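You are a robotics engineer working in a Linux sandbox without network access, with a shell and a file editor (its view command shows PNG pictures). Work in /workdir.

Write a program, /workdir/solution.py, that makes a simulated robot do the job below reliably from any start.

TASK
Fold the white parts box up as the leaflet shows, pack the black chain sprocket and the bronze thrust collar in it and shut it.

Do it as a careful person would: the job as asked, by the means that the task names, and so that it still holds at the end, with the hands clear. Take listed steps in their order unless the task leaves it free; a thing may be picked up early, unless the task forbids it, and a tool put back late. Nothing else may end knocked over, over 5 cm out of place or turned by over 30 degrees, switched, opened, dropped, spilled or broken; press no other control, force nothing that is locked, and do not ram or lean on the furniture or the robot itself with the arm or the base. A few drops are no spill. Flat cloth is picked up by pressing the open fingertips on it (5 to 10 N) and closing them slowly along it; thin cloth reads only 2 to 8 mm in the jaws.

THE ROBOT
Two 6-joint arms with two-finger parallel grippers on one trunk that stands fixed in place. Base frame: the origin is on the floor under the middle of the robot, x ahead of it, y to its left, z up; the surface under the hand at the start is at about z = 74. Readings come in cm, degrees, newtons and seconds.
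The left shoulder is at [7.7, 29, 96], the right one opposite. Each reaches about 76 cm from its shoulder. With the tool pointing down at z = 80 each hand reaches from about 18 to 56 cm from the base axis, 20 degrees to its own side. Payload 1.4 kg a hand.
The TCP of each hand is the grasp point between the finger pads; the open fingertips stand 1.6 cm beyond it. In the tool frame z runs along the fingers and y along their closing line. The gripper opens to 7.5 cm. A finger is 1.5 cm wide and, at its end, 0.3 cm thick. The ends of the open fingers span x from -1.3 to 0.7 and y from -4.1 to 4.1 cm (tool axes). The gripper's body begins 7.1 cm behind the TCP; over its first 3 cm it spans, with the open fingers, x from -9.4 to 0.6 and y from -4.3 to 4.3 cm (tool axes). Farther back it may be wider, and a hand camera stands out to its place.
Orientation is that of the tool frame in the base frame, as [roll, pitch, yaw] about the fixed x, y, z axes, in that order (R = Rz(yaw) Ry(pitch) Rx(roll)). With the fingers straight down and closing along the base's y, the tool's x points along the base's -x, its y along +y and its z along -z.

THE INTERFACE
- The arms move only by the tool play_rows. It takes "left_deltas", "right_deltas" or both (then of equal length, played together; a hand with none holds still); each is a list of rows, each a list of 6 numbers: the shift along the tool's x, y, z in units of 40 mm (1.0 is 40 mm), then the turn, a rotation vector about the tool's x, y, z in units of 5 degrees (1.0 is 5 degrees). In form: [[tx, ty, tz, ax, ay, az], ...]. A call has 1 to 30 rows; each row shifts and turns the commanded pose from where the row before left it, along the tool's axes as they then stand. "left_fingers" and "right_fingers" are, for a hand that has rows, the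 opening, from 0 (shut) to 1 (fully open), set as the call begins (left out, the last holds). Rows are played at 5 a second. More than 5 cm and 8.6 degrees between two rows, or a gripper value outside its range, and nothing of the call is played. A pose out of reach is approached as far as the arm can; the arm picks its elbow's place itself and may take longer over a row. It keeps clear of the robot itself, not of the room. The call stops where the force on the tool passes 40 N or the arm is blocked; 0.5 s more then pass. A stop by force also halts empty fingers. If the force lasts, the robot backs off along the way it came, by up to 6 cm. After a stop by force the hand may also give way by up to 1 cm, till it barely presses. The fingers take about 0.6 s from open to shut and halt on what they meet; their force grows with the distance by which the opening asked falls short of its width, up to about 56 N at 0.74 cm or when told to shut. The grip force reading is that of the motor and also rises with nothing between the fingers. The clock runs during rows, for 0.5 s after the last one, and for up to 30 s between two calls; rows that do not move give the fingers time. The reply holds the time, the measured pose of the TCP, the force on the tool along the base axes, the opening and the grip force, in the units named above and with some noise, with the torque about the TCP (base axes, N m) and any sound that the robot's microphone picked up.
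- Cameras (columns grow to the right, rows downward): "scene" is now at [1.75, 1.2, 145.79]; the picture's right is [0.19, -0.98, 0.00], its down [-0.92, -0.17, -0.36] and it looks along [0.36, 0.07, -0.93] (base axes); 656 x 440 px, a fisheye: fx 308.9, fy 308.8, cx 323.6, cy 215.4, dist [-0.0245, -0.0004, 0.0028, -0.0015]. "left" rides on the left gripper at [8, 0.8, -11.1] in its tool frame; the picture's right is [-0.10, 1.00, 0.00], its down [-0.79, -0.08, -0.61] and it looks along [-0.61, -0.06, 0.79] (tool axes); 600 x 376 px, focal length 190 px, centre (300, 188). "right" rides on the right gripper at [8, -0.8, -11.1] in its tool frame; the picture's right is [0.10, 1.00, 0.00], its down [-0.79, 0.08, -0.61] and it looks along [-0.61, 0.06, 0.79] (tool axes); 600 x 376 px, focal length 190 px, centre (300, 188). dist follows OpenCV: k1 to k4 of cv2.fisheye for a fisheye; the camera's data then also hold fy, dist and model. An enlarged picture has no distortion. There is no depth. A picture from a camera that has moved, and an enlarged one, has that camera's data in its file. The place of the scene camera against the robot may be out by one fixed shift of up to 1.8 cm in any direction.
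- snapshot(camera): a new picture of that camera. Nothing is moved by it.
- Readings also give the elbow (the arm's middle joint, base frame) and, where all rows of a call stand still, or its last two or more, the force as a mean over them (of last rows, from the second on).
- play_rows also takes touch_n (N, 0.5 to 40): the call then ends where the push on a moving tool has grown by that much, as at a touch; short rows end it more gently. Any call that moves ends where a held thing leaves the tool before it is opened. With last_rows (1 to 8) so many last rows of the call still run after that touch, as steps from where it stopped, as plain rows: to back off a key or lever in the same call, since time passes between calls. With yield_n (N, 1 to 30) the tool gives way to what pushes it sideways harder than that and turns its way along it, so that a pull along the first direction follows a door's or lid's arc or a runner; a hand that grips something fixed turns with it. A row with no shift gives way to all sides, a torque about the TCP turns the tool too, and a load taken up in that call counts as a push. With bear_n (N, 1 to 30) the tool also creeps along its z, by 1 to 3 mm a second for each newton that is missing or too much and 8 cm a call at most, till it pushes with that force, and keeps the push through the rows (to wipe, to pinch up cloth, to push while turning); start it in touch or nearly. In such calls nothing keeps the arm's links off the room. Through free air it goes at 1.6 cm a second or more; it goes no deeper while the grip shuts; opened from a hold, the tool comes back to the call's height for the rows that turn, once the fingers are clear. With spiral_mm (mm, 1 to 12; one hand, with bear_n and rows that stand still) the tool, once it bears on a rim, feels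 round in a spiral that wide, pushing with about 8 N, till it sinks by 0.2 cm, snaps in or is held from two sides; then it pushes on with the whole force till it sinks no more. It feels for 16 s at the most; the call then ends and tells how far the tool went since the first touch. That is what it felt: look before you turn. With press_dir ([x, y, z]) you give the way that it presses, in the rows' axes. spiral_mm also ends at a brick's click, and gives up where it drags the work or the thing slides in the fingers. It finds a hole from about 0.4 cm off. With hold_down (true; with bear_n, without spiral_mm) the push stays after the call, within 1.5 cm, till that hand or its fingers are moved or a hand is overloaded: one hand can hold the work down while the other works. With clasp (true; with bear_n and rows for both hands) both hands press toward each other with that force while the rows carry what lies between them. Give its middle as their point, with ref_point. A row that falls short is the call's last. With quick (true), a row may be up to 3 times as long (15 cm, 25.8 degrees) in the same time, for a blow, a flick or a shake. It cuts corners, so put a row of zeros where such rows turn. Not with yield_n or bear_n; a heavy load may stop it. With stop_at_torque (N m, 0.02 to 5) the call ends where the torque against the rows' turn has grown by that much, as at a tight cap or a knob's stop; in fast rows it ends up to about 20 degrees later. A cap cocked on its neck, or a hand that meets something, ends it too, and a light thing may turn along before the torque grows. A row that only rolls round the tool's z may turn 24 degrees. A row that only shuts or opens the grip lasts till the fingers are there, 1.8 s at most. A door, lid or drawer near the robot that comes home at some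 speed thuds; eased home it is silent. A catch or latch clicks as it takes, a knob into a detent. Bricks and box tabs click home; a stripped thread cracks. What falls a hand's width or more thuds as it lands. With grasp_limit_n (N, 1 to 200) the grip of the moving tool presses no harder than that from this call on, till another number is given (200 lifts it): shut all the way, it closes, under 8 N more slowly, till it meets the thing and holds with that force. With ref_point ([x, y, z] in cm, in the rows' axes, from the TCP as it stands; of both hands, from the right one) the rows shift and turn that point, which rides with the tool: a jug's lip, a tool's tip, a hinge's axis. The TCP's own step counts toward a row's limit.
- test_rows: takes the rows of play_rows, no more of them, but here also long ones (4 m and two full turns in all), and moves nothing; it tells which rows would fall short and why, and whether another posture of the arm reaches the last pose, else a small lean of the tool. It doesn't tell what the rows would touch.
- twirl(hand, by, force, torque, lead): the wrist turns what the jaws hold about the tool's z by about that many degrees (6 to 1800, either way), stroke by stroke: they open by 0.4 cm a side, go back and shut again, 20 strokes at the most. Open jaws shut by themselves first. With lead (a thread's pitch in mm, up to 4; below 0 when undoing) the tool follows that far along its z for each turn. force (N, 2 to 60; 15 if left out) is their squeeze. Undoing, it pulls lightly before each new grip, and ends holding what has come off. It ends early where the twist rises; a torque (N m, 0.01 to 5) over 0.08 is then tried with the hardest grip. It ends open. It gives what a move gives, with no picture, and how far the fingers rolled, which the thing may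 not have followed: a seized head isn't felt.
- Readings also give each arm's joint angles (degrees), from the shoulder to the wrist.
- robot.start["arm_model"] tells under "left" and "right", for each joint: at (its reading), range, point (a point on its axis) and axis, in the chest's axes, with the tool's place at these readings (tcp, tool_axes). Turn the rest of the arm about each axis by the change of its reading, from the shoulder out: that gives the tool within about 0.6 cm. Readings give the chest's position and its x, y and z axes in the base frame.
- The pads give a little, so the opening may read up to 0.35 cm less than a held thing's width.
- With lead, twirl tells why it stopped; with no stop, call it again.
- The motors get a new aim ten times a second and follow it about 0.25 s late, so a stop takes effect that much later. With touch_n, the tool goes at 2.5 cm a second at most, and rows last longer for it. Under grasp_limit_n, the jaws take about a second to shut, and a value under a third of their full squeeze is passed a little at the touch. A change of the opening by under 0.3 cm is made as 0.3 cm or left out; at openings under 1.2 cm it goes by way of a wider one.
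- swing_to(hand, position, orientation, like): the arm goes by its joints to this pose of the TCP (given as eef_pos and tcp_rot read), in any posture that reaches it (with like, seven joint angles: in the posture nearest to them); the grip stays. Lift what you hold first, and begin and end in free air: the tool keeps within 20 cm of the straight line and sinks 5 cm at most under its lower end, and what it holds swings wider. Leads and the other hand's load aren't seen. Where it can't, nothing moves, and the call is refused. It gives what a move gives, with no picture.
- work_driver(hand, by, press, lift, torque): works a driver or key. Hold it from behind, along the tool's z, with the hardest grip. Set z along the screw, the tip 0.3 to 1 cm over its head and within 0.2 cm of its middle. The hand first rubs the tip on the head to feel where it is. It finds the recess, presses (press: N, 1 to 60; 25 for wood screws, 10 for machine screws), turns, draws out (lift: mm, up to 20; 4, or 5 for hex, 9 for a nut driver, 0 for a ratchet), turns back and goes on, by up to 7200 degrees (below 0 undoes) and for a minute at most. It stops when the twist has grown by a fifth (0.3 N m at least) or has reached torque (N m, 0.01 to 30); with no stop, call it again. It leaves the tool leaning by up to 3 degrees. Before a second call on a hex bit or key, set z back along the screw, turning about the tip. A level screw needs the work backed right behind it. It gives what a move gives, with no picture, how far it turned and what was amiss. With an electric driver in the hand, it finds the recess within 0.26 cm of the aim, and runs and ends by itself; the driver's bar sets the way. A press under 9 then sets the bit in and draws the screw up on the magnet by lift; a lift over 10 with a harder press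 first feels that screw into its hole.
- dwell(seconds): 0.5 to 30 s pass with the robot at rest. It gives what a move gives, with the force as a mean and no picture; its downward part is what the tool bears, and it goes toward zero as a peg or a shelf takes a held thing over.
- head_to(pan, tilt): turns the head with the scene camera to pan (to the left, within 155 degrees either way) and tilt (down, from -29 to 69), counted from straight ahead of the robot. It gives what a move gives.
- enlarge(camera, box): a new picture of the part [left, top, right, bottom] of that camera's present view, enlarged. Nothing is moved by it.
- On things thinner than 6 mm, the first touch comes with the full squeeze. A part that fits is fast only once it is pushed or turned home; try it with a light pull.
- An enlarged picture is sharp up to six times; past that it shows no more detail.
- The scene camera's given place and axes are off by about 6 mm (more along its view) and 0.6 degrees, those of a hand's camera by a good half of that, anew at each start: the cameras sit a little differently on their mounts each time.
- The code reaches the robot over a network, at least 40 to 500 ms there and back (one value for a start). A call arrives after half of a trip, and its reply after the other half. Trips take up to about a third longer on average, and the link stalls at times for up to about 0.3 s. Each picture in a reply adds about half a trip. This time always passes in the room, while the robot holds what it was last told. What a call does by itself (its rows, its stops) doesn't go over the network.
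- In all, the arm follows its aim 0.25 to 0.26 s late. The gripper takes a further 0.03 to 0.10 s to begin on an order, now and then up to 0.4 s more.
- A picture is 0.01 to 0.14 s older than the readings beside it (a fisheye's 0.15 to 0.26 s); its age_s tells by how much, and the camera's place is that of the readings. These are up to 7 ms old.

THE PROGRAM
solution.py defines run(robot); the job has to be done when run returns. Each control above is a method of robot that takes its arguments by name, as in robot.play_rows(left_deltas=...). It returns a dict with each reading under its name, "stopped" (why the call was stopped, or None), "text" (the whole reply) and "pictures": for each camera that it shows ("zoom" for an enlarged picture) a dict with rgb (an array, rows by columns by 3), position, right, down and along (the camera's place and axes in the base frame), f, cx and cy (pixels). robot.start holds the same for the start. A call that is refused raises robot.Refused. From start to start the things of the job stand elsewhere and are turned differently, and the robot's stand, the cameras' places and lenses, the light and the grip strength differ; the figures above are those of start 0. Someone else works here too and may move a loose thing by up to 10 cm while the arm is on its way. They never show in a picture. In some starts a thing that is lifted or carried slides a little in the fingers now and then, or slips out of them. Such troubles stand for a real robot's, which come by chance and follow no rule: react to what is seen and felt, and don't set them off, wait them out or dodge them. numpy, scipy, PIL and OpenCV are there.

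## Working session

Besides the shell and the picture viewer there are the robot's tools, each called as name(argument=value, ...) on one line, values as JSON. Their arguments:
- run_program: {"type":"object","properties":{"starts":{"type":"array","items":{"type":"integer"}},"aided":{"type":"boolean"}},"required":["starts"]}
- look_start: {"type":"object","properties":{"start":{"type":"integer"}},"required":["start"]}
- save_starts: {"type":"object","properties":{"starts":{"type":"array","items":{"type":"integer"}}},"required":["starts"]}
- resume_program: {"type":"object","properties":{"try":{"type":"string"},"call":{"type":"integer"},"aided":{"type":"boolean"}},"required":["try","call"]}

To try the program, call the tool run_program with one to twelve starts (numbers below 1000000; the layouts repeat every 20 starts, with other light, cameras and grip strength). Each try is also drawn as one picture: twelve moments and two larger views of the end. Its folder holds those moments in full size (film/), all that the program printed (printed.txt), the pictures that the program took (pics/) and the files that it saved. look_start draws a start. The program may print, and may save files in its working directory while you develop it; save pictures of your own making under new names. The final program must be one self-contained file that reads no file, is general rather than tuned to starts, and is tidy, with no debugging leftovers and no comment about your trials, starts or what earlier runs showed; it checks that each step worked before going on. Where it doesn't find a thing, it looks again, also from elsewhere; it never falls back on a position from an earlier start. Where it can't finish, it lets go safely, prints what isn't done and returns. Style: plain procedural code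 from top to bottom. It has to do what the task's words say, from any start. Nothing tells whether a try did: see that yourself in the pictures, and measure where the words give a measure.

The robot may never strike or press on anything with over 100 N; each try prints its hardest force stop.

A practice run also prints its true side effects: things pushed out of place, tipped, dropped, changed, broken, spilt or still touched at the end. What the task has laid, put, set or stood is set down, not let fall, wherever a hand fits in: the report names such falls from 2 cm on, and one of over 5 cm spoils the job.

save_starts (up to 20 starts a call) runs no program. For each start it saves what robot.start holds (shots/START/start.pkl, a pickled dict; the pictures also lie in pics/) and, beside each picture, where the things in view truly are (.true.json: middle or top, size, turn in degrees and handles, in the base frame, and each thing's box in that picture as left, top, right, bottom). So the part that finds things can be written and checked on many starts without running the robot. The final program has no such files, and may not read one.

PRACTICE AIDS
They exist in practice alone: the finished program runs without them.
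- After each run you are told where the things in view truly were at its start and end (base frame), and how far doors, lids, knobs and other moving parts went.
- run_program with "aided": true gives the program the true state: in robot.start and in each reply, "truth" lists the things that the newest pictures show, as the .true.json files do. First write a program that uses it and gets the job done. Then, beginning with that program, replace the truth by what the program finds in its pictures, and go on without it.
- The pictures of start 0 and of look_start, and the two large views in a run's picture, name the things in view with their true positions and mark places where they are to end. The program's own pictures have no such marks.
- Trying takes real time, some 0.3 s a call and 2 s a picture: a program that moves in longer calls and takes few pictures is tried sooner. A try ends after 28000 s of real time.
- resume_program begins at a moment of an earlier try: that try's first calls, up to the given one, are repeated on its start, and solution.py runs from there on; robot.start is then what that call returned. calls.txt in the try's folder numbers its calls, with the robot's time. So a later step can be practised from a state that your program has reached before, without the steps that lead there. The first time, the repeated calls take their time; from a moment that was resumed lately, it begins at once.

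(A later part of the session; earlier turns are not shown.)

```bash
cd /workdir && cat tr.sh && ./tr.sh 58 14 435 490
```

```text
#!/bin/bash
# tr.sh RUN START FROM TO  : trace lines between call numbers
awk -v a=$3 -v b=$4 '{ if (match($0,/#[0-9]+/)) n=substr($0,RSTART+1,RLENGTH-1)+0; if (n>=a && n<=b) print }' runs/$(printf %03d $1)_start$2/trace.txt | sed 's/  */ /g; s/\[ /[/g; s/ \]/]/g; s/\. / /g; s/\.\]/]/g' | cut -c1-${5:-170}
== 881 #435 pack front=90 top=80 inner=99 s-=90 w-=90 e-+=86 s+=89 w+=92 e+-=90 e++=85 B[33.9, 2.3, 74.1],-11,0
== 881 #435 CHECKPOINT 13 front=90 top=80 inner=99 s-=90 w-=90 e-+=86 s+=89 w+=92 e+-=90 e++=85 B[33.9, 2.3, 74.1],-11,0
#436 travel:9 r [8 -0 9] d [0.8 -0.6 0.5] F [-6 -8 -1] op 7.48 g 0 front=90 top=80 inner=99 s-=90 e-+=86 s+=89 w+=92 e+-=90 e++=85 B[33.9, 2.3, 74.1],-11,0
 look 19 #437 r ok=True 95/0.70 dpose [-0.4 -0.6] -0.7 {} 0.3s front=90 top=80 inner=99 s-=90 e-+=86 s+=89 w+=92 e+-=90 e++=85 B[33.9, 2.3, 74.1],-11,0
#438 carry:2 r [8 -0 3.2] d [0.7 -0.3 0.3] F [1 2 2] op 4.99 g 0 front=90 top=80 inner=99 s-=90 w-=90 e-+=86 s+=89 w+=92 e+-=90 e++=85 B[33.9, 2.3, 74.1],-11,0
#439 carry:3 r [8 -0 3.2] d [0.5 -0.5 -0] F [-1 1 4] op 0.21 g 53 front=90 top=80 inner=99 s-=90 w-=90 e-+=86 s+=90 w+=92 e+-=90 e++=85 B[34.6, 2.2, 74.1],-11,0
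#440 carry:7 r [8 -0 3.2] d [0.1 0.1 -0.1] F [3 7 1] op 0.21 g 52 front=90 top=80 inner=99 s-=90 w-=90 e-+=86 s+=91 w+=92 e+-=90 e++=85 B[34.4, 1.0, 74.2],-12,0
#441 carry:8 r [8 -0 3.2] d [0.2 -0.1 -0.3] F [4 5 -1] op 4.00 g 0 front=90 top=80 inner=99 s-=90 w-=90 e-+=86 s+=91 w+=92 e+-=90 e++=85 B[34.4, 1.0, 74.1],-12,0
== 894 #441 carry [33.5 0 -0.2] front=90 top=80 inner=99 s-=90 w-=90 e-+=86 s+=91 w+=92 e+-=90 e++=85 B[34.4, 1.0, 74.1],-12,0
#442 station:23 r [8 -0 9] d [0.2 -0.5 -0.5] F [-1 -1 -3] op 4.00 g 0 front=90 top=80 inner=99 s-=90 w-=90 e-+=86 s+=91 w+=92 e+-=90 e++=85 B[34.4, 1.0, 74.1],-12,0
 look 20 #443 r ok=True 92/0.72 dpose [-0.5 -0.6] -0.2 {} 0.4s front=90 top=80 inner=99 s-=90 w-=90 e-+=86 s+=91 w+=92 e+-=90 e++=85 B[34.4, 1.0, 74.1],-12,0
#444 park:3 r [1.2 -40.7 23.6] d [0 -0.6 0.4] F [3 -0 1] op 4.00 g 0 front=90 top=80 inner=99 flap=60 s-=90 w-=90 e-+=86 w+=92 e+-=90 e++=85 B[34.4, 1.0, 74.1],-12,0
#445 travel:9 l [-1.2 20 16] d [-0.3 -0.5 -0.1] F [-1 1 0] op 7.47 g 0 front=90 top=80 inner=99 flap=60 s-=90 w-=90 e-+=86 s+=91 w+=92 e++=85 B[34.4, 1.0, 74.1],-12,0
 look 21 #446 l ok=True 310/0.84 dpose [-0.4 -0.5] -0.4 {'flap': -2.2} 0.2s front=90 top=80 inner=99 flap=60 s-=90 w-=90 e-+=86 s+=91 w+=92 e++=85 B[34.4, 1.0, 74.1],-12,
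#447 travel:6 r [6.4 -34.3 23.4] d [-0.3 -0.6 0.1] F [2 -1 -0] op 4.00 g 0 front=90 top=80 inner=99 flap=60 s-=90 w-=90 e-+=86 s+=91 w+=92 e++=85 B[34.4, 1.0, 74.1],-12,0
#448 travel:9 r [-1.2 -8 9] d [-0.5 -0.1 -0.4] F [0 -1 2] op 0.00 g 40 front=90 top=80 inner=99 flap=60 s-=90 w-=90 e-+=86 s+=91 w+=92 e+-=90 B[34.4, 1.0, 74.1],-12,0
#449 touch_down:2 r [-1.2 -6.9 7.1] d [-0.7 -0.1 -0.5] F [-2 -2 2] op 0.00 g 40 front=90 top=80 inner=99 flap=60 s-=90 w-=90 e-+=86 s+=91 w+=92 e+-=90 e++=85 B[34.4, 1.0,
#450 touch_down:3 r [-1.2 -6.9 6.1] d [-0.5 -0.3 -0.4] F [-0 -3 17] op 0.00 g 40 front=90 top=80 inner=99 flap=60 s-=90 w-=90 e-+=86 s+=91 w+=92 e+-=90 e++=85 B[34.4, 1.0
 look 22 #451 l ok=True 309/0.84 dpose [-0.3 -0.4] -0.4 {'flap': -2.2} 0.2s front=90 top=80 inner=99 flap=60 s-=90 w-=90 e-+=86 s+=91 w+=92 e+-=90 e++=85 B[34.4, 1.0, 74.
#452 lift_lid:9 l [-1.2 28.9 2.3] d [-0.2 0.1 0.1] F [-0 1 3] op 3.98 g 0 front=90 top=80 inner=99 flap=60 s-=90 w-=90 e-+=86 s+=91 w+=92 e+-=90 e++=85 B[34.4, 1.0, 74.1]
#453 lift_lid:10 l [-1.2 28.9 2.3] d [-0.2 0.1 0] F [-1 1 5] op 0.23 g 30 front=90 top=80 inner=99 flap=58 s-=90 w-=90 e-+=86 s+=91 w+=92 e+-=90 e++=85 B[34.4, 1.0, 74.1]
#454 lift_lid:11 l [-1.2 17.4 18.6] d [-0.1 0.2 0.2] F [-3 5 -1] op 0.24 g 31 front=90 top=80 inner=99 lid=14 flap=66 s-=90 w-=90 e-+=87 s+=90 w+=92 e+-=90 e++=87 B[34.5,
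#455 lift_lid:12 l [-1.2 17.4 18.6] d [-0.1 0.1 0.2] F [-3 4 -1] op 0.23 g 31 front=90 top=80 inner=99 lid=12 flap=66 s-=90 w-=90 e-+=87 s+=90 w+=92 e+-=90 e++=87 B[34.5,
#456 lift_lid:13 l [-1.2 26.2 10.8] d [-0.2 0.7 0.1] F [-1 1 2] op 0.24 g 30 front=90 top=80 inner=99 flap=59 s-=90 w-=90 e-+=86 s+=90 w+=92 e+-=90 e++=86 B[34.6, 1.7, 74
#457 lift_lid:14 l [-1.2 26.2 10.8] d [-0.1 0.2 0.1] F [-0 -0 2] op 4.04 g 0 front=90 top=80 inner=99 flap=59 s-=90 w-=90 e-+=86 s+=90 w+=92 e+-=90 e++=86 B[34.6, 1.7, 74
#458 lift_lid:15 l [-1.2 20 16] d [-0.1 -0.5 0.1] F [-5 1 -1] op 4.04 g 0 front=90 top=80 inner=99 flap=59 s-=90 w-=90 e-+=86 s+=90 w+=92 e+-=90 e++=86 B[34.6, 1.7, 74.1]
 look 23 #459 l ok=True 296/0.79 dpose [-0.3 -0.5] -0.8 {} 3.2s front=90 top=80 inner=99 flap=59 s-=90 w-=90 e-+=86 s+=90 w+=92 e+-=90 e++=86 B[34.6, 1.7, 74.1],-12,0
== 936 #459 lift_lid lid l front=90 top=80 inner=99 flap=59 s-=90 w-=90 e-+=86 s+=90 w+=92 e+-=90 e++=86 B[34.6, 1.7, 74.1],-12,0
#460 swing_lid:5 l [-1.2 22.4 1.9] d [0.2 0.7 0.5] F [-3 6 4] op 0.00 g 37 front=90 top=80 inner=99 back=22 flap=78 s-=90 w-=90 e-+=86 s+=90 w+=92 e+-=90 B[34.7, 1.6, 74.
#461 swing_lid:8 l [-1.2 17 9.3] d [0.1 0 0.6] F [-0 4 -2] op 0.00 g 37 front=90 top=80 inner=99 back=44 lid=9 flap=62 s-=90 w-=90 e-+=87 s+=90 w+=92 e+-=90 B[34.8, 1.5, 
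#462 swing_lid:8 l [-1.2 11.2 12.5] d [0.1 0.4 -0.1] F [3 3 -2] op 0.00 g 36 front=90 top=80 inner=99 back=70 lid=9 flap=60 s-=90 w-=90 e-+=88 s+=90 w+=92 e+-=90 B[34.8, 
#463 swing_lid:8 l [-1.2 6.5 12.6] d [0.3 0.3 0.3] F [-0 1 -4] op 0.00 g 37 front=90 top=80 inner=99 back=90 lid=12 flap=60 s-=90 w-=90 e-+=90 w+=92 e+-=90 e++=90 B[34.8,
#464 swing_lid:8 l [-1.2 1.9 10.8] d [0.3 0.6 -0.1] F [-4 3 1] op 0.00 g 37 front=90 top=80 inner=99 back=90 lid=51 flap=60 s-=90 w-=90 e-+=90 w+=92 e+-=90 e++=90 B[34.8,
#465 swing_lid:8 l [-1.2 1.4 10.2] d [0.2 0.4 0.1] F [-4 2 1] op 0.00 g 36 front=90 top=80 inner=99 back=90 lid=57 flap=60 s-=90 w-=90 e-+=90 w+=92 e+-=90 e++=90 B[34.8, 
#466 swing_lid:10 r [-1.2 -7.1 6.9] d [0.3 -0.4 -0.7] F [1 0 -2] op 0.00 g 39 front=90 top=80 inner=99 back=90 lid=57 flap=60 s-=90 w-=90 e-+=90 w+=92 e+-=90 e++=90 B[34.
#467 swing_lid:11 r [-1.2 -12.5 10.5] d [0.1 0.1 0.2] F [-2 1 -3] op 0.00 g 39 front=90 top=80 inner=99 back=90 lid=57 flap=60 s-=90 w-=90 e-+=90 w+=92 e+-=90 e++=90 B[34
 look 24 #468 r ok=True 101/0.77 dpose [-0.1 -0.4] -0.8 {} 0.8s front=90 top=80 inner=99 back=90 lid=57 flap=60 s-=90 w-=90 e-+=90 w+=92 e+-=90 e++=90 B[34.8, 1.5, 74.1],
#469 lower_lid:4 l [-1.6 0.7 9.1] d [0.2 0.3 0.2] F [1 3 3] op 0.00 g 36 front=90 top=80 inner=99 back=90 lid=68 flap=60 s-=90 w-=90 e-+=90 s+=90 w+=92 e++=90 B[34.8, 1.5
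 look 25 #470 r ok=True 125/0.83 dpose [-0.1 -0.4] -0.7 {} 0.5s front=90 top=80 inner=99 back=90 lid=68 flap=60 s-=90 w-=90 e-+=90 s+=90 w+=92 e++=90 B[34.8, 1.5, 74.1],-
== 959 #470 swing_lid lid l front=90 top=80 inner=99 back=90 lid=68 flap=60 s-=90 w-=90 e-+=90 s+=90 w+=92 e++=90 B[34.8, 1.5, 74.1],-13,0
#471 tuck_flap:3 r [-1.2 -7.8 7.9] d [-0.3 -0.1 -0.1] F [-4 -3 2] op 0.00 g 39 front=90 top=80 inner=99 back=89 lid=70 flap=76 s-=90 w-=90 e-+=90 w+=92 e+-=90 e++=90 B[34
#472 tuck_flap:5 r [-0.9 -6.6 7.5] d [-0.2 -0.3 -0.3] F [-3 -4 1] op 0.00 g 38 front=90 top=80 inner=99 back=86 lid=74 flap=91 s-=90 w-=90 e-+=89 w+=92 e+-=90 e++=89 B[34
#473 lower_lid:4 l [-1.6 0.2 8] d [0.2 0.2 1] F [-4 4 12] op 0.00 g 37 front=90 top=80 inner=99 back=90 lid=71 flap=97 s-=90 w-=90 e-+=90 w+=92 e+-=90 e++=90 B[34.8, 1.5,
#474 tuck_flap:7 r [-1.2 -10 8] d [-0 0.1 -0.1] F [3 2 -2] op 0.00 g 40 front=90 top=80 inner=99 back=90 lid=71 flap=96 s-=90 w-=90 e-+=90 w+=92 e+-=90 e++=90 B[34.9, 1.2
 look 26 #475 r ok=True 91/0.83 dpose [-0.2 -0.5] 0.2 {'flap': -6.7} 0.9s front=90 top=80 inner=99 back=90 lid=71 flap=96 s-=90 w-=90 e-+=90 w+=92 e+-=90 e++=90 B[34.9, 1
PRINT #475 the flap hasn't gone in; trying again
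#476 let_go:10 r [-1.5 -9.7 8] d [-0.3 -0.1 -0.1] F [3 2 -2] op 2.50 g 0 front=90 top=80 inner=99 back=90 lid=71 flap=97 s-=90 w-=90 e-+=90 w+=92 e+-=90 e++=90 B[34.9, 1.
#477 let_go:11 r [-0.7 -12 11.2] d [0 0.2 0.1] F [-1 1 -3] op 2.50 g 0 front=90 top=80 inner=99 back=90 lid=71 flap=97 s-=90 w-=90 e-+=90 s+=90 w+=92 e++=90 B[34.9, 1.2, 
#478 rise:5 r [-0.7 -12 21] d [0.3 0.1 0.3] F [-0 1 -3] op 2.50 g 0 front=90 top=80 inner=99 back=90 lid=71 flap=97 s-=90 w-=90 e-+=90 s+=90 w+=92 e++=90 B[34.9, 1.2, 74.
#479 park:3 r [5.4 -34.5 23.4] d [-0.1 -0.1 0.2] F [0 0 -2] op 2.50 g 0 front=90 top=80 inner=99 back=90 lid=71 flap=97 s-=90 w-=90 e-+=90 s+=90 w+=92 e++=90 B[34.9, 1.2,
#481 let_go:10 l [-1.7 0.6 8] d [0.4 -1.2 1.8] F [-5 4 11] op 2.44 g 0 front=90 top=80 inner=99 back=90 lid=71 flap=96 s-=90 w-=90 e-+=90 s+=90 w+=92 e++=90 B[34.9, 1.2, 
#482 let_go:11 l [-3.5 2.8 10.8] d [0.4 -0.4 0.7] F [4 -2 -1] op 2.50 g 1 front=90 top=80 inner=99 back=82 lid=59 flap=61 s-=90 w-=90 e-+=89 s+=90 w+=92 e++=89 B[34.9, 1.
#483 rise:5 l [-3.5 2.8 21] d [0.4 -0.3 0.7] F [-1 -2 -2] op 2.50 g 0 front=90 top=80 inner=99 back=53 lid=43 flap=60 s-=90 w-=90 e-+=88 s+=90 w+=92 e++=87 B[34.9, 1.2, 7
#484 park:3 l [-13.3 31.7 23.5] d [-0.1 -0.2 0.2] F [-4 -2 -2] op 2.50 g 0 front=90 top=80 inner=99 back=35 lid=30 flap=58 s-=90 w-=90 e-+=86 w+=92 e+-=90 e++=86 B[34.9, 
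== 986 #485 let_go front=90 top=80 inner=99 back=35 lid=30 flap=58 s-=90 w-=90 e-+=86 w+=92 e+-=90 e++=86 B[34.9, 1.2, 74.1],-13,0
 look 27 #487 s ok=True 151/0.88 dpose [-0.3 -0.4] -0.7 {'back': -3.7, 'lid': 2.9, 'e-+': 3.8, 'e++': 4.2} 14.0s front=90 top=80 inner=99 back=35 lid=30 flap=58 s-=90 w-=
#488 travel:9 r [-8 -0 9] d [-0.6 0.2 0.1] F [-1 -6 0] op 7.50 g 0 front=90 top=80 inner=99 back=35 lid=30 flap=58 s-=90 w-=90 e-+=86 s+=90 w+=92 e++=86 B[34.9, 1.2, 74.1
 look 28 #489 r ok=True 108/0.68 dpose [-0.3 -0.3] -0.3 {'e-+': 3.7, 'e++': 4.3} 4.1s front=90 top=80 inner=99 back=35 lid=30 flap=58 s-=90 w-=90 e-+=86 s+=90 w+=92 e++=8
#490 carry:2 r [-8 -0 3.2] d [-0.7 0.3 0] F [1 0 2] op 4.99 g 0 front=90 top=80 inner=99 back=35 lid=30 flap=58 s-=90 w-=90 e-+=86 s+=90 w+=92 e++=86 B[34.9, 1.2, 74.1],-
```

```bash
cd /workdir && cat src/a_arm.py src/b_box.py src/c_motion.py
```

```text
"""Folds the white parts box, packs the sprocket and the collar in it and shuts it.

Lengths are in cm. The box frame has its origin on the table under the middle of the
box's floor, u across the box, v towards the lid and w up.
"""
from contextlib import suppress
from functools import partial
from itertools import product
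from types import SimpleNamespace

import cv2
import numpy as np
from scipy.ndimage import map_coordinates
from scipy.spatial.transform import Rotation

TABLE = 74.0
HANDS = ("left", "right")
S = SimpleNamespace()  # the robot, its arms and the estimate of the scene


class Failed(Exception):
    """A step that can't be finished."""


# ---------------------------------------------------------------- arm geometry

JOINTS = [0, 1, 3, 4, 5, 6]  # the real joints among the seven that are read
OPEN = 7.5


def spin(axis, angle):
    """Rotation about x, y or z (0, 1, 2) by an angle or an array of angles."""
    R = np.zeros(np.shape(angle) + (3, 3))
    i, j = (axis + 1) % 3, (axis + 2) % 3
    R[..., axis, axis] = 1
    R[..., i, i] = R[..., j, j] = np.cos(angle)
    R[..., j, i] = np.sin(angle)
    R[..., i, j] = -np.sin(angle)
    return R


def matrix(vector):
    return Rotation.from_rotvec(vector).as_matrix()


def rotvec(R):
    return Rotation.from_matrix(R).as_rotvec()


def norm(vectors):
    return np.linalg.norm(vectors, axis=-1)


def make_arm(start, hand):
    """Link lengths and joint ranges from the robot's own arm model."""
    model = start["arm_model"][hand]
    point, axis = np.array(model["point"])[JOINTS], np.array(model["axis"])[JOINTS]
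    at = np.radians(model["at"])[JOINTS]
    wrist = point[5] + (point[4] - point[5]) @ axis[5] * axis[5]
    fore = point[3] - point[2]
    return SimpleNamespace(
        hand=hand,
        loaded=False,
        sign=axis[0, 2],
        base=np.r_[point[0, :2], point[1, 2]] + np.round(start["chest position"], 1),
        links=np.array([norm((point[1] - point[0])[:2]), norm(point[2] - point[1]),
                        norm(fore), norm(wrist - point[3])]),
        bend=at[1] + at[2] - np.arctan2(norm(fore[:2]), fore[2]),
        wrist=np.array(model["tool_axes"]) @ (wrist - model["tcp"]),
        limits=np.radians(model["range"])[JOINTS])


def forward(arm, q):
    """The joints' points and axes, the TCP and the tool's axes for joint angles q (..., 6)."""
    q1, q2, q3, q4, q5, q6 = np.moveaxis(q, -1, 0)
    plane = spin(2, arm.sign * q1)
    points = [arm.base + 0 * plane[..., 0]]
    for length, pitch in zip(arm.links, (np.pi / 2, q2, q2 + q3 - arm.bend, q2 + q3 + q4)):
        points.append(points[-1] + length * (plane @ spin(1, pitch))[..., 2])
    pitched = plane @ spin(1, q2 + q3 + q4)
    R = pitched @ spin(0, arm.sign * (q5 - np.pi / 2)) @ spin(2, arm.sign * q6)
    axes = [arm.sign * plane[..., 2], plane[..., 1], plane[..., 1], plane[..., 1],
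            arm.sign * pitched[..., 0], arm.sign * R[..., 2]]
    return np.stack(points + points[-1:], -2), np.stack(axes, -2), points[-1] - R @ arm.wrist, R


def inverse(arm, p, R):
    """Joint angles for TCP poses, without regard to the joints' ranges."""
    shoulder, upper, fore, drop = arm.links
    W = p + R @ arm.wrist - arm.base
    azimuth = np.arctan2(W[..., 1], W[..., 0])
    M = spin(2, -azimuth) @ R
    pitch = np.arctan2(M[..., 0, 2], M[..., 2, 2]) % (2 * np.pi)
    r = norm(W[..., :2]) - shoulder - drop * np.sin(pitch)
    z = W[..., 2] - drop * np.cos(pitch)
    elbow = np.arccos(np.clip((r * r + z * z - upper ** 2 - fore ** 2) / (2 * upper * fore), -1, 1))
    q2 = np.arctan2(r, z) - np.arctan2(fore * np.sin(elbow), upper + fore * np.cos(elbow))
    q3 = elbow + arm.bend
    return np.stack([arm.sign * azimuth, q2, q3, pitch - q2 - q3,
                     np.pi / 2 - arm.sign * np.arcsin(M[..., 1, 2]),
                     arm.sign * np.arctan2(M[..., 1, 0], M[..., 1, 1])], -1)


def slack(arm, q):
    """How far (degrees) the joints are from their stops and the elbow from being stretched."""
    room = np.minimum(q - arm.limits[:, 0], arm.limits[:, 1] - q).min(-1)
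    return np.degrees(np.minimum(room, q[..., 2] - arm.bend - 0.25))


def sag(arm, q):
    """By how much the links hang off the motors' angles under their weight."""
    points, axes, p, R = forward(arm, q)
    tool = p + R @ [-4.4, 0, -10]
    loads = np.stack([tool, points[..., 3, :], tool, tool, tool, tool], -2)
    torque = (np.cross(loads - points, [0, 0, -0.01]) * axes).sum(-1)
    return np.radians([0, 3, 0, 8.5, 6, 0]) * torque


def balls(arm, q, opening):
    """Spheres (x, y, z, radius) that fill out the gripper, the wrist and the arm."""
    finger = [(0.05, 0.12, 1.2, 0.45), (0.1, 0.3, -1, 0.6), (-2, 0.3, -1, 0.6), (-0.2, 0.6, -3.5, 0.9),
              (-2.2, 0.6, -3.5, 0.9), (-4.2, 0.6, -3.5, 0.9), (-0.5, 1.2, -6, 1.2), (-3.2, 1.2, -6, 1.2),
              (-5.8, 1.2, -6, 1.2), (-8.4, 1.2, -6.4, 1.2)]
    tool = [(x, side * (opening / 2 + y), z, r) for x, y, z, r in finger for side in (1, -1)]
    tool += [(x, y, -8.6, 1.5) for x in (-8.2, -5.7, -3.2, -0.7) for y in (-3.4, 0, 3.4)]
    tool += [(-4.4, 0, z, 3.2) for z in (-11, -14, -17)]
    tool = np.array(tool + [(8.7, 0, -12, 1.8), (1.5, 0, -12.3, 0.6), (4.5, 0, -12.3, 0.6)])
    points, axes, p, R = forward(arm, q)
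    shoulder, elbow, knuckle, wrist = np.moveaxis(points[..., 1:5, :], -2, 0)
    centres = [wrist - 2.4 * arm.sign * axes[..., 4, :], (wrist + knuckle) / 2]
    centres += [elbow + (knuckle - elbow) * t for t in np.linspace(0, 1, 7)]
    centres += [shoulder + (elbow - shoulder) * t for t in (0.3, 0.5, 0.7, 0.85)]
    centres = np.concatenate([p[..., None, :] + tool[:, :3] @ np.swapaxes(R, -1, -2),
                              np.stack(centres, -2)], -2)
    return centres, np.r_[tool[:, 3], 3.0, 3.0, [3.5] * 11]


# ---------------------------------------------------------------- the blank

HALF_CARD = 0.15


def mirrored(half):
    return half + [(-u, v) for u, v in reversed(half)]


def make_panels():
    """Each panel: its parent, a point on its crease, the way it lies from there, its outline."""
    panels = {
        "floor": (None, (0, 0), (0, 1), mirrored([(7.65, -7.65), (7.65, 7.65)])),
        "front": ("floor", (0, -7.65), (0, -1), mirrored([(7.82, -13.19), (7.82, -7.65)])),
        "top": ("front", (0, -13.19), (0, -1), mirrored([(7.45, -13.84), (7.45, -13.19)])),
        "inner": ("top", (0, -13.84), (0, -1), mirrored([(7.1, -19.2), (7.42, -13.84)])),
        "back": ("floor", (0, 7.65), (0, 1), mirrored([(7.66, 7.65), (7.66, 13.14)])),
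        "lid": ("back", (0, 13.14), (0, 1), mirrored([(7.25, 13.14), (7.25, 27.49)])),
        "flap": ("lid", (0, 27.49), (0, 1), mirrored([(6.76, 27.49), (5.56, 32.2)]))}
    side = [(7.65, -7.35), (13.17, -7.35), (13.17, 7.35), (7.65, 7.35)]
    ear = [(8.0, 7.35), (12.98, 7.35), (12.98, 11.33), (11.98, 13.35), (8.0, 13.35)]
    wing = [(7.22, 13.84), (8.14, 14.04), (9.23, 14.77), (10.57, 16.43), (11.9, 19.0), (11.9, 25.05),
            (7.22, 26.89)]
    for s in (-1, 1):
        panels["side", s] = ("floor", (s * 7.65, 0), (s, 0), np.array(side)[::s] * (s, 1))
        panels["wing", s] = ("lid", (s * 7.22, 0), (s, 0), np.array(wing)[::s] * (s, 1))
        for t in (-1, 1):
            panels["ear", s, t] = (("side", s), (0, t * 7.35), (0, t), np.array(ear)[::s * t] * (s, t))
    return panels


PANELS = make_panels()
NAMES = list(PANELS)


def lineage(name):
    return [] if name is None else [name] + lineage(PANELS[name][0])


MOVES = np.array([[crease in lineage(name) for crease in NAMES] for name in NAMES])


def list_edges(step=0.5):
    """Points along the floor's slots, both rims of all cut edges and the creases; their normals and panels."""
    points, normals = [], []
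    for s in (-1, 1):
        points += [(s * u, -7 - 0.24 * t, HALF_CARD) for u in np.arange(2.8, 5.7, step) for t in (-1, 1)]
        normals += [(0, t, 0) for _ in np.arange(2.8, 5.7, step) for t in (-1, 1)]
        points += [(s * 4.2 - 1.8 * t, -7, HALF_CARD) for t in (-1, 1)] * 4
        normals += [(t, 0, 0) for t in (-1, 1)] * 4
    owners = [0] * len(points)
    for k, (name, (_, _, _, outline)) in enumerate(PANELS.items()):
        creases = [PANELS[other][1:3] for other in NAMES[1:] if name in (other, PANELS[other][0])]
        for a, b in zip(np.array(outline), np.roll(outline, -1, axis=0)):
            length = norm(b - a)
            folded = any(max(abs((a - at) @ out), abs((b - at) @ out)) < 0.1 for at, out in creases)
            count = int(length / step / (1 + 0.5 * folded)) * (length > 1)
            for t in (np.arange(count) + 0.8) / (count + 0.6):
                u, v = a + (b - a) * t
                tab = name == "inner" and v < -19.19 and 2.2 < abs(u) < 6.1
                if not tab or 2.8 < abs(u) < 5.5:
                    for w in (0,) if folded else (HALF_CARD, -HALF_CARD):
                        points.append((u, v - 0.3 * tab, w))
                        normals.append(((b - a)[1] / length, (a - b)[0] / length, 0))
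                        owners.append(k)
    return np.array(points), np.array(normals), np.array(owners)


EDGE, EDGE_OUT, EDGE_PANEL = list_edges()
EDGE_FOLDED = EDGE[:, 2] == 0

# The estimate: the box's x, y and yaw, its creases' angles, each arm's joint offsets and camera
# mount, the scene camera's mount, and the play of the joints in the newest picture.
POSE = slice(0, 3)
CREASES = slice(3, 17)
MOUNT = {"left": slice(17, 29), "right": slice(29, 41), "scene": slice(41, 47)}
PLAY = slice(47, 53)
SLOT = {name: 2 + k for k, name in enumerate(NAMES)}


def angle(name):
    return np.degrees(S.x[SLOT[name]])


def panel_frames(x):
    """For each panel, the rotation and shift from the flat blank to the room, and its crease."""
    turns, shifts = [spin(2, x[2])], [np.array([x[0], x[1], TABLE + HALF_CARD])]
    axes, pivots = [np.array([0, 0, 1.0])], [shifts[0]]
    for name in NAMES[1:]:
        parent, at, out, _ = PANELS[name]
        R, t = turns[NAMES.index(parent)], shifts[NAMES.index(parent)]
        at, axis = np.array([*at, 0]), np.array([out[1], -out[0], 0.0])
        fold = spin(int(out[0] != 0), x[SLOT[name]] * axis.sum())
        turns.append(R @ fold)
        shifts.append(t + R @ (at - fold @ at))
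        axes.append(R @ axis)
        pivots.append(t + R @ at)
    return np.array(turns), np.array(shifts), np.array(axes), np.array(pivots)


# ---------------------------------------------------------------- moving the arms

LAG_UP = np.radians([0.42, 1.12, 0.85, 1.25, 1.1, 0.9])  # how far friction makes the joints trail
LAG_DOWN = np.radians([0.45, 1.45, 1.05, 1.3, 1.1, 1.0])
BACKLASH = np.array([0.42, 0.08, 0.04, 0.03, 0.13, 0.07])  # the links trail by this share of it again
STIFFNESS = np.array([70, 80, 80, 10, 10, 10]) * 100.0  # N cm per radian
DOWN = np.diag([-1.0, 1, -1])
TIP = np.array([0.05, 0, 1.6])  # between the fingertips, in the tool frame


def other(arm):
    return S.arms[HANDS[arm.hand == "left"]]


def read(reply):
    """Takes in the readings of a reply."""
    for hand, arm in S.arms.items():
        R = Rotation.from_euler("xyz", reply[hand + "_tcp_rot"], degrees=True).as_matrix()
        arm.q = inverse(arm, np.array(reply[hand + "_eef_pos"]), R)
        arm.opening, arm.felt = reply[hand + "_opening"], np.array(reply[hand + "_force"])
        if reply["stopped"]:
            arm.sent, arm.adrift = arm.q, True
    return reply


def to_room(points, R):
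    """Poses in the box frame as poses in the room."""
    turn = spin(2, S.x[2])
    return np.array(points, float) @ turn.T + [S.x[0], S.x[1], TABLE], turn @ R


def to_box(point, R):
    turn = spin(2, S.x[2])
    return (point - [S.x[0], S.x[1], TABLE]) @ turn, turn.T @ R


def aims_for(arm, points, R, at=TIP):
    """The joint readings at which the tool's point `at` truly is at these poses in the room."""
    q = inverse(arm, points - R @ at, R)
    return q - S.x[MOUNT[arm.hand]][:6] - sag(arm, q)


def pose_at(arm, aim, at=TIP):
    _, _, p, R = forward(arm, link_angles(arm, aim, 0, S.x))
    return p + R @ at, R


def where(arm, at=TIP):
    """Where a point of the tool is now, in the box frame."""
    _, _, p, R = forward(arm, link_angles(arm, arm.q, arm.sent - arm.q, S.x))
    return (p + R @ at - [S.x[0], S.x[1], TABLE]) @ spin(2, S.x[2])


def straight(start, poses, speed, turn_speed):
    """A pose for each row along straight lines from start through these poses."""
    points, turns = [], []
    for (p0, R0), (p1, R1) in zip([start] + poses, poses):
        turn = rotvec(R0.T @ R1)
        count = int(max(norm(p1 - p0) / speed, np.degrees(norm(turn)) / turn_speed) * 5) + 1
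        shares = np.arange(1, count + 1)[:, None] / count
        points.append(p0 + (p1 - p0) * shares)
        turns.append(R0 @ matrix(turn * shares))
    return np.concatenate(points), np.concatenate(turns)


def play(arm, aims, opening=None, force=None, at=TIP, **options):
    """Runs the joints through these aims, leading them by their lag and by the force to be given."""
    if slack(arm, np.array(aims)).min() < -2:
        raise Failed(f"a pose is out of the {arm.hand} arm's reach")
    start_force = arm.force
    arm.force = start_force if force is None else spin(2, S.x[2]) @ force
    rows, (_, _, p0, R0) = [], forward(arm, arm.sent)
    for k, aim in enumerate(aims):
        points, axes, p, R = forward(arm, aim)
        push = start_force + (arm.force - start_force) * (k + 1) / len(aims)
        give = np.cross(axes, p + R @ at - points) @ push / STIFFNESS
        arm.lag = np.clip(arm.lag + 12 * (aim - arm.aim), -LAG_DOWN, LAG_UP)
        arm.aim, arm.sent = aim, np.clip(aim + arm.lag * (1 + BACKLASH) + give, *arm.limits.T)
        for p1, R1 in zip(*straight((p0, R0), [forward(arm, arm.sent)[2:]], 24, 42)):
            rows.append(np.r_[(p1 - p0) @ R0 / 4, np.degrees(rotvec(R0.T @ R1)) / 5].tolist())
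            p0, R0 = p1, R1
    if opening is not None:
        options = {arm.hand + "_fingers": float(np.clip(opening / OPEN, 0, 1)), "grasp_limit_n": 200, **options}
    for k in range(0, len(rows), 30):
        reply = read(S.robot.play_rows(**{arm.hand + "_deltas": rows[k:k + 30]}, **options))
        S.heard += reply["text"]
        if "left the tool" in str(reply["stopped"]) and not arm.loaded:  # card that bends away between the fingers
            if norm(other(arm).force):
                play(other(arm), [other(arm).aim] * 2)
            return play(arm, aims[np.argmin(norm(np.array(aims) - arm.q)):], at=at, **options)
        if reply["stopped"] or "out of reach" in reply["text"]:
            arm.sent = arm.q
            arrived = norm(pose_at(arm, arm.q)[0] - pose_at(arm, arm.aim)[0]) < 1.6
            if arrived and "blocked" in str(reply["stopped"]) and norm(start_force) + norm(arm.force) > 3:
                return  # a pressing hand counts as blocked
            arm.aim, arm.force = arm.q, np.zeros(3)
            raise Failed(f"the {arm.hand} hand stopped short: {reply['stopped'] or 'out of reach'}")


def move(arm, poses, at=TIP, speed=8, turn_speed=30, rows=0, **options):
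    """Takes the tool's point `at` through poses of the box frame, in at least so many rows."""
    way = straight(pose_at(arm, arm.aim, at), [to_room(*pose) for pose in poses], speed, turn_speed)
    aims = list(aims_for(arm, *way, at))
    play(arm, aims + aims[-1:] * max(1, int(rows) - len(aims)), at=at, **options)


def swing(arm, aim):
    """Goes there by the robot's own means, which also sets the commanded pose anew."""
    _, _, p, R = forward(arm, aim)
    try:
        read(S.robot.swing_to(hand=arm.hand, position=p.tolist(), like=np.insert(np.degrees(aim), 2, 0).tolist(),
                              orientation=Rotation.from_matrix(R).as_euler("xyz", degrees=True).tolist()))
    except S.robot.Refused as refusal:
        raise Failed(f"the {arm.hand} arm finds no way: {refusal}") from refusal
    arm.sent, arm.aim, arm.force, arm.adrift = aim, arm.q, np.zeros(3), False
    arm.lag = np.clip(aim - arm.q, -LAG_DOWN, LAG_UP)


def glide(arm, aim, **options):
    """Goes there through free air, all joints turning evenly; the arm draws back where something is in its way."""
    distance = norm(forward(arm, aim)[2] - forward(arm, arm.aim)[2])
    shares = np.linspace(0, 1, int(max(distance / 4, np.degrees(abs(aim - arm.aim).max()) / 7)) + 2)[1:, None]
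    bows = np.arange(4)[:, None, None] * np.sin(np.pi * shares) * np.radians([0, -9, 6, 1, 0, 0])
    paths = arm.aim + (aim - arm.aim) * shares + bows
    centres, radii = balls(arm, paths, OPEN)
    ease = np.minimum((room_gap(centres) - radii).min(2), slack(arm, paths))
    path = paths[np.argmax(np.minimum(ease, 2).sum(1) - 0.3 * np.arange(4))]
    play(arm, list(path) + [aim], force=np.zeros(3), **options)


def pointing(heading, lean=0, towards=0):
    """The tool pointing down, its camera towards heading, its top leaning that way (degrees)."""
    axis = spin(2, np.radians(towards))[:, 1]
    return matrix(axis * np.radians(lean)) @ spin(2, np.radians(heading + 180)) @ DOWN


def rise(arm, height):
    """Lifts the fingertips straight up to that height over the table, if they are lower."""
    point, R = pose_at(arm, arm.aim)
    if point[2] < TABLE + height - 0.5:
        aims = aims_for(arm, *straight((point, R), [(np.r_[point[:2], TABLE + height], R)], 12, 30))
        play(arm, list(np.clip(aims, *(arm.limits + [0.03, -0.03]).T)), force=np.zeros(3))


def parked(arm, wrist):
    """The joints with the hand out of the way at its own side, the last one at this angle."""
    return np.r_[inverse(arm, np.array([27, -38 * arm.sign, 99.0]), DOWN)[:5], wrist]


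def park(arm):
    if norm(parked(arm, arm.aim[5]) - arm.aim) > 0.1:
        rise(arm, S.safe_height)
        glide(arm, parked(arm, arm.aim[5]))


def travel(arm, point, R, opening, alone=True):
    """Takes a hand over the box's walls to a pose above them."""
    goal = aims_for(arm, *to_room(point, R))
    if alone:
        park(other(arm))
    elif abs(goal[5] - arm.aim[5]) > 0.5:
        glide(arm, parked(arm, goal[5]))
    if norm(pose_at(arm, goal)[0] - pose_at(arm, arm.aim)[0]) > 7 or norm(goal - arm.aim) > 0.5:
        rise(arm, S.safe_height)
    glide(arm, goal, opening=opening)
    if arm.adrift:
        swing(arm, goal)


def touch_down(arm, pose, force, **options):
    """Comes down gently on this pose and presses with that force."""
    move(arm, [(pose[0] + [0, 0, 1], pose[1])], **options)
    move(arm, [pose], speed=1.5, force=[0, 0, -force], rows=6)
```

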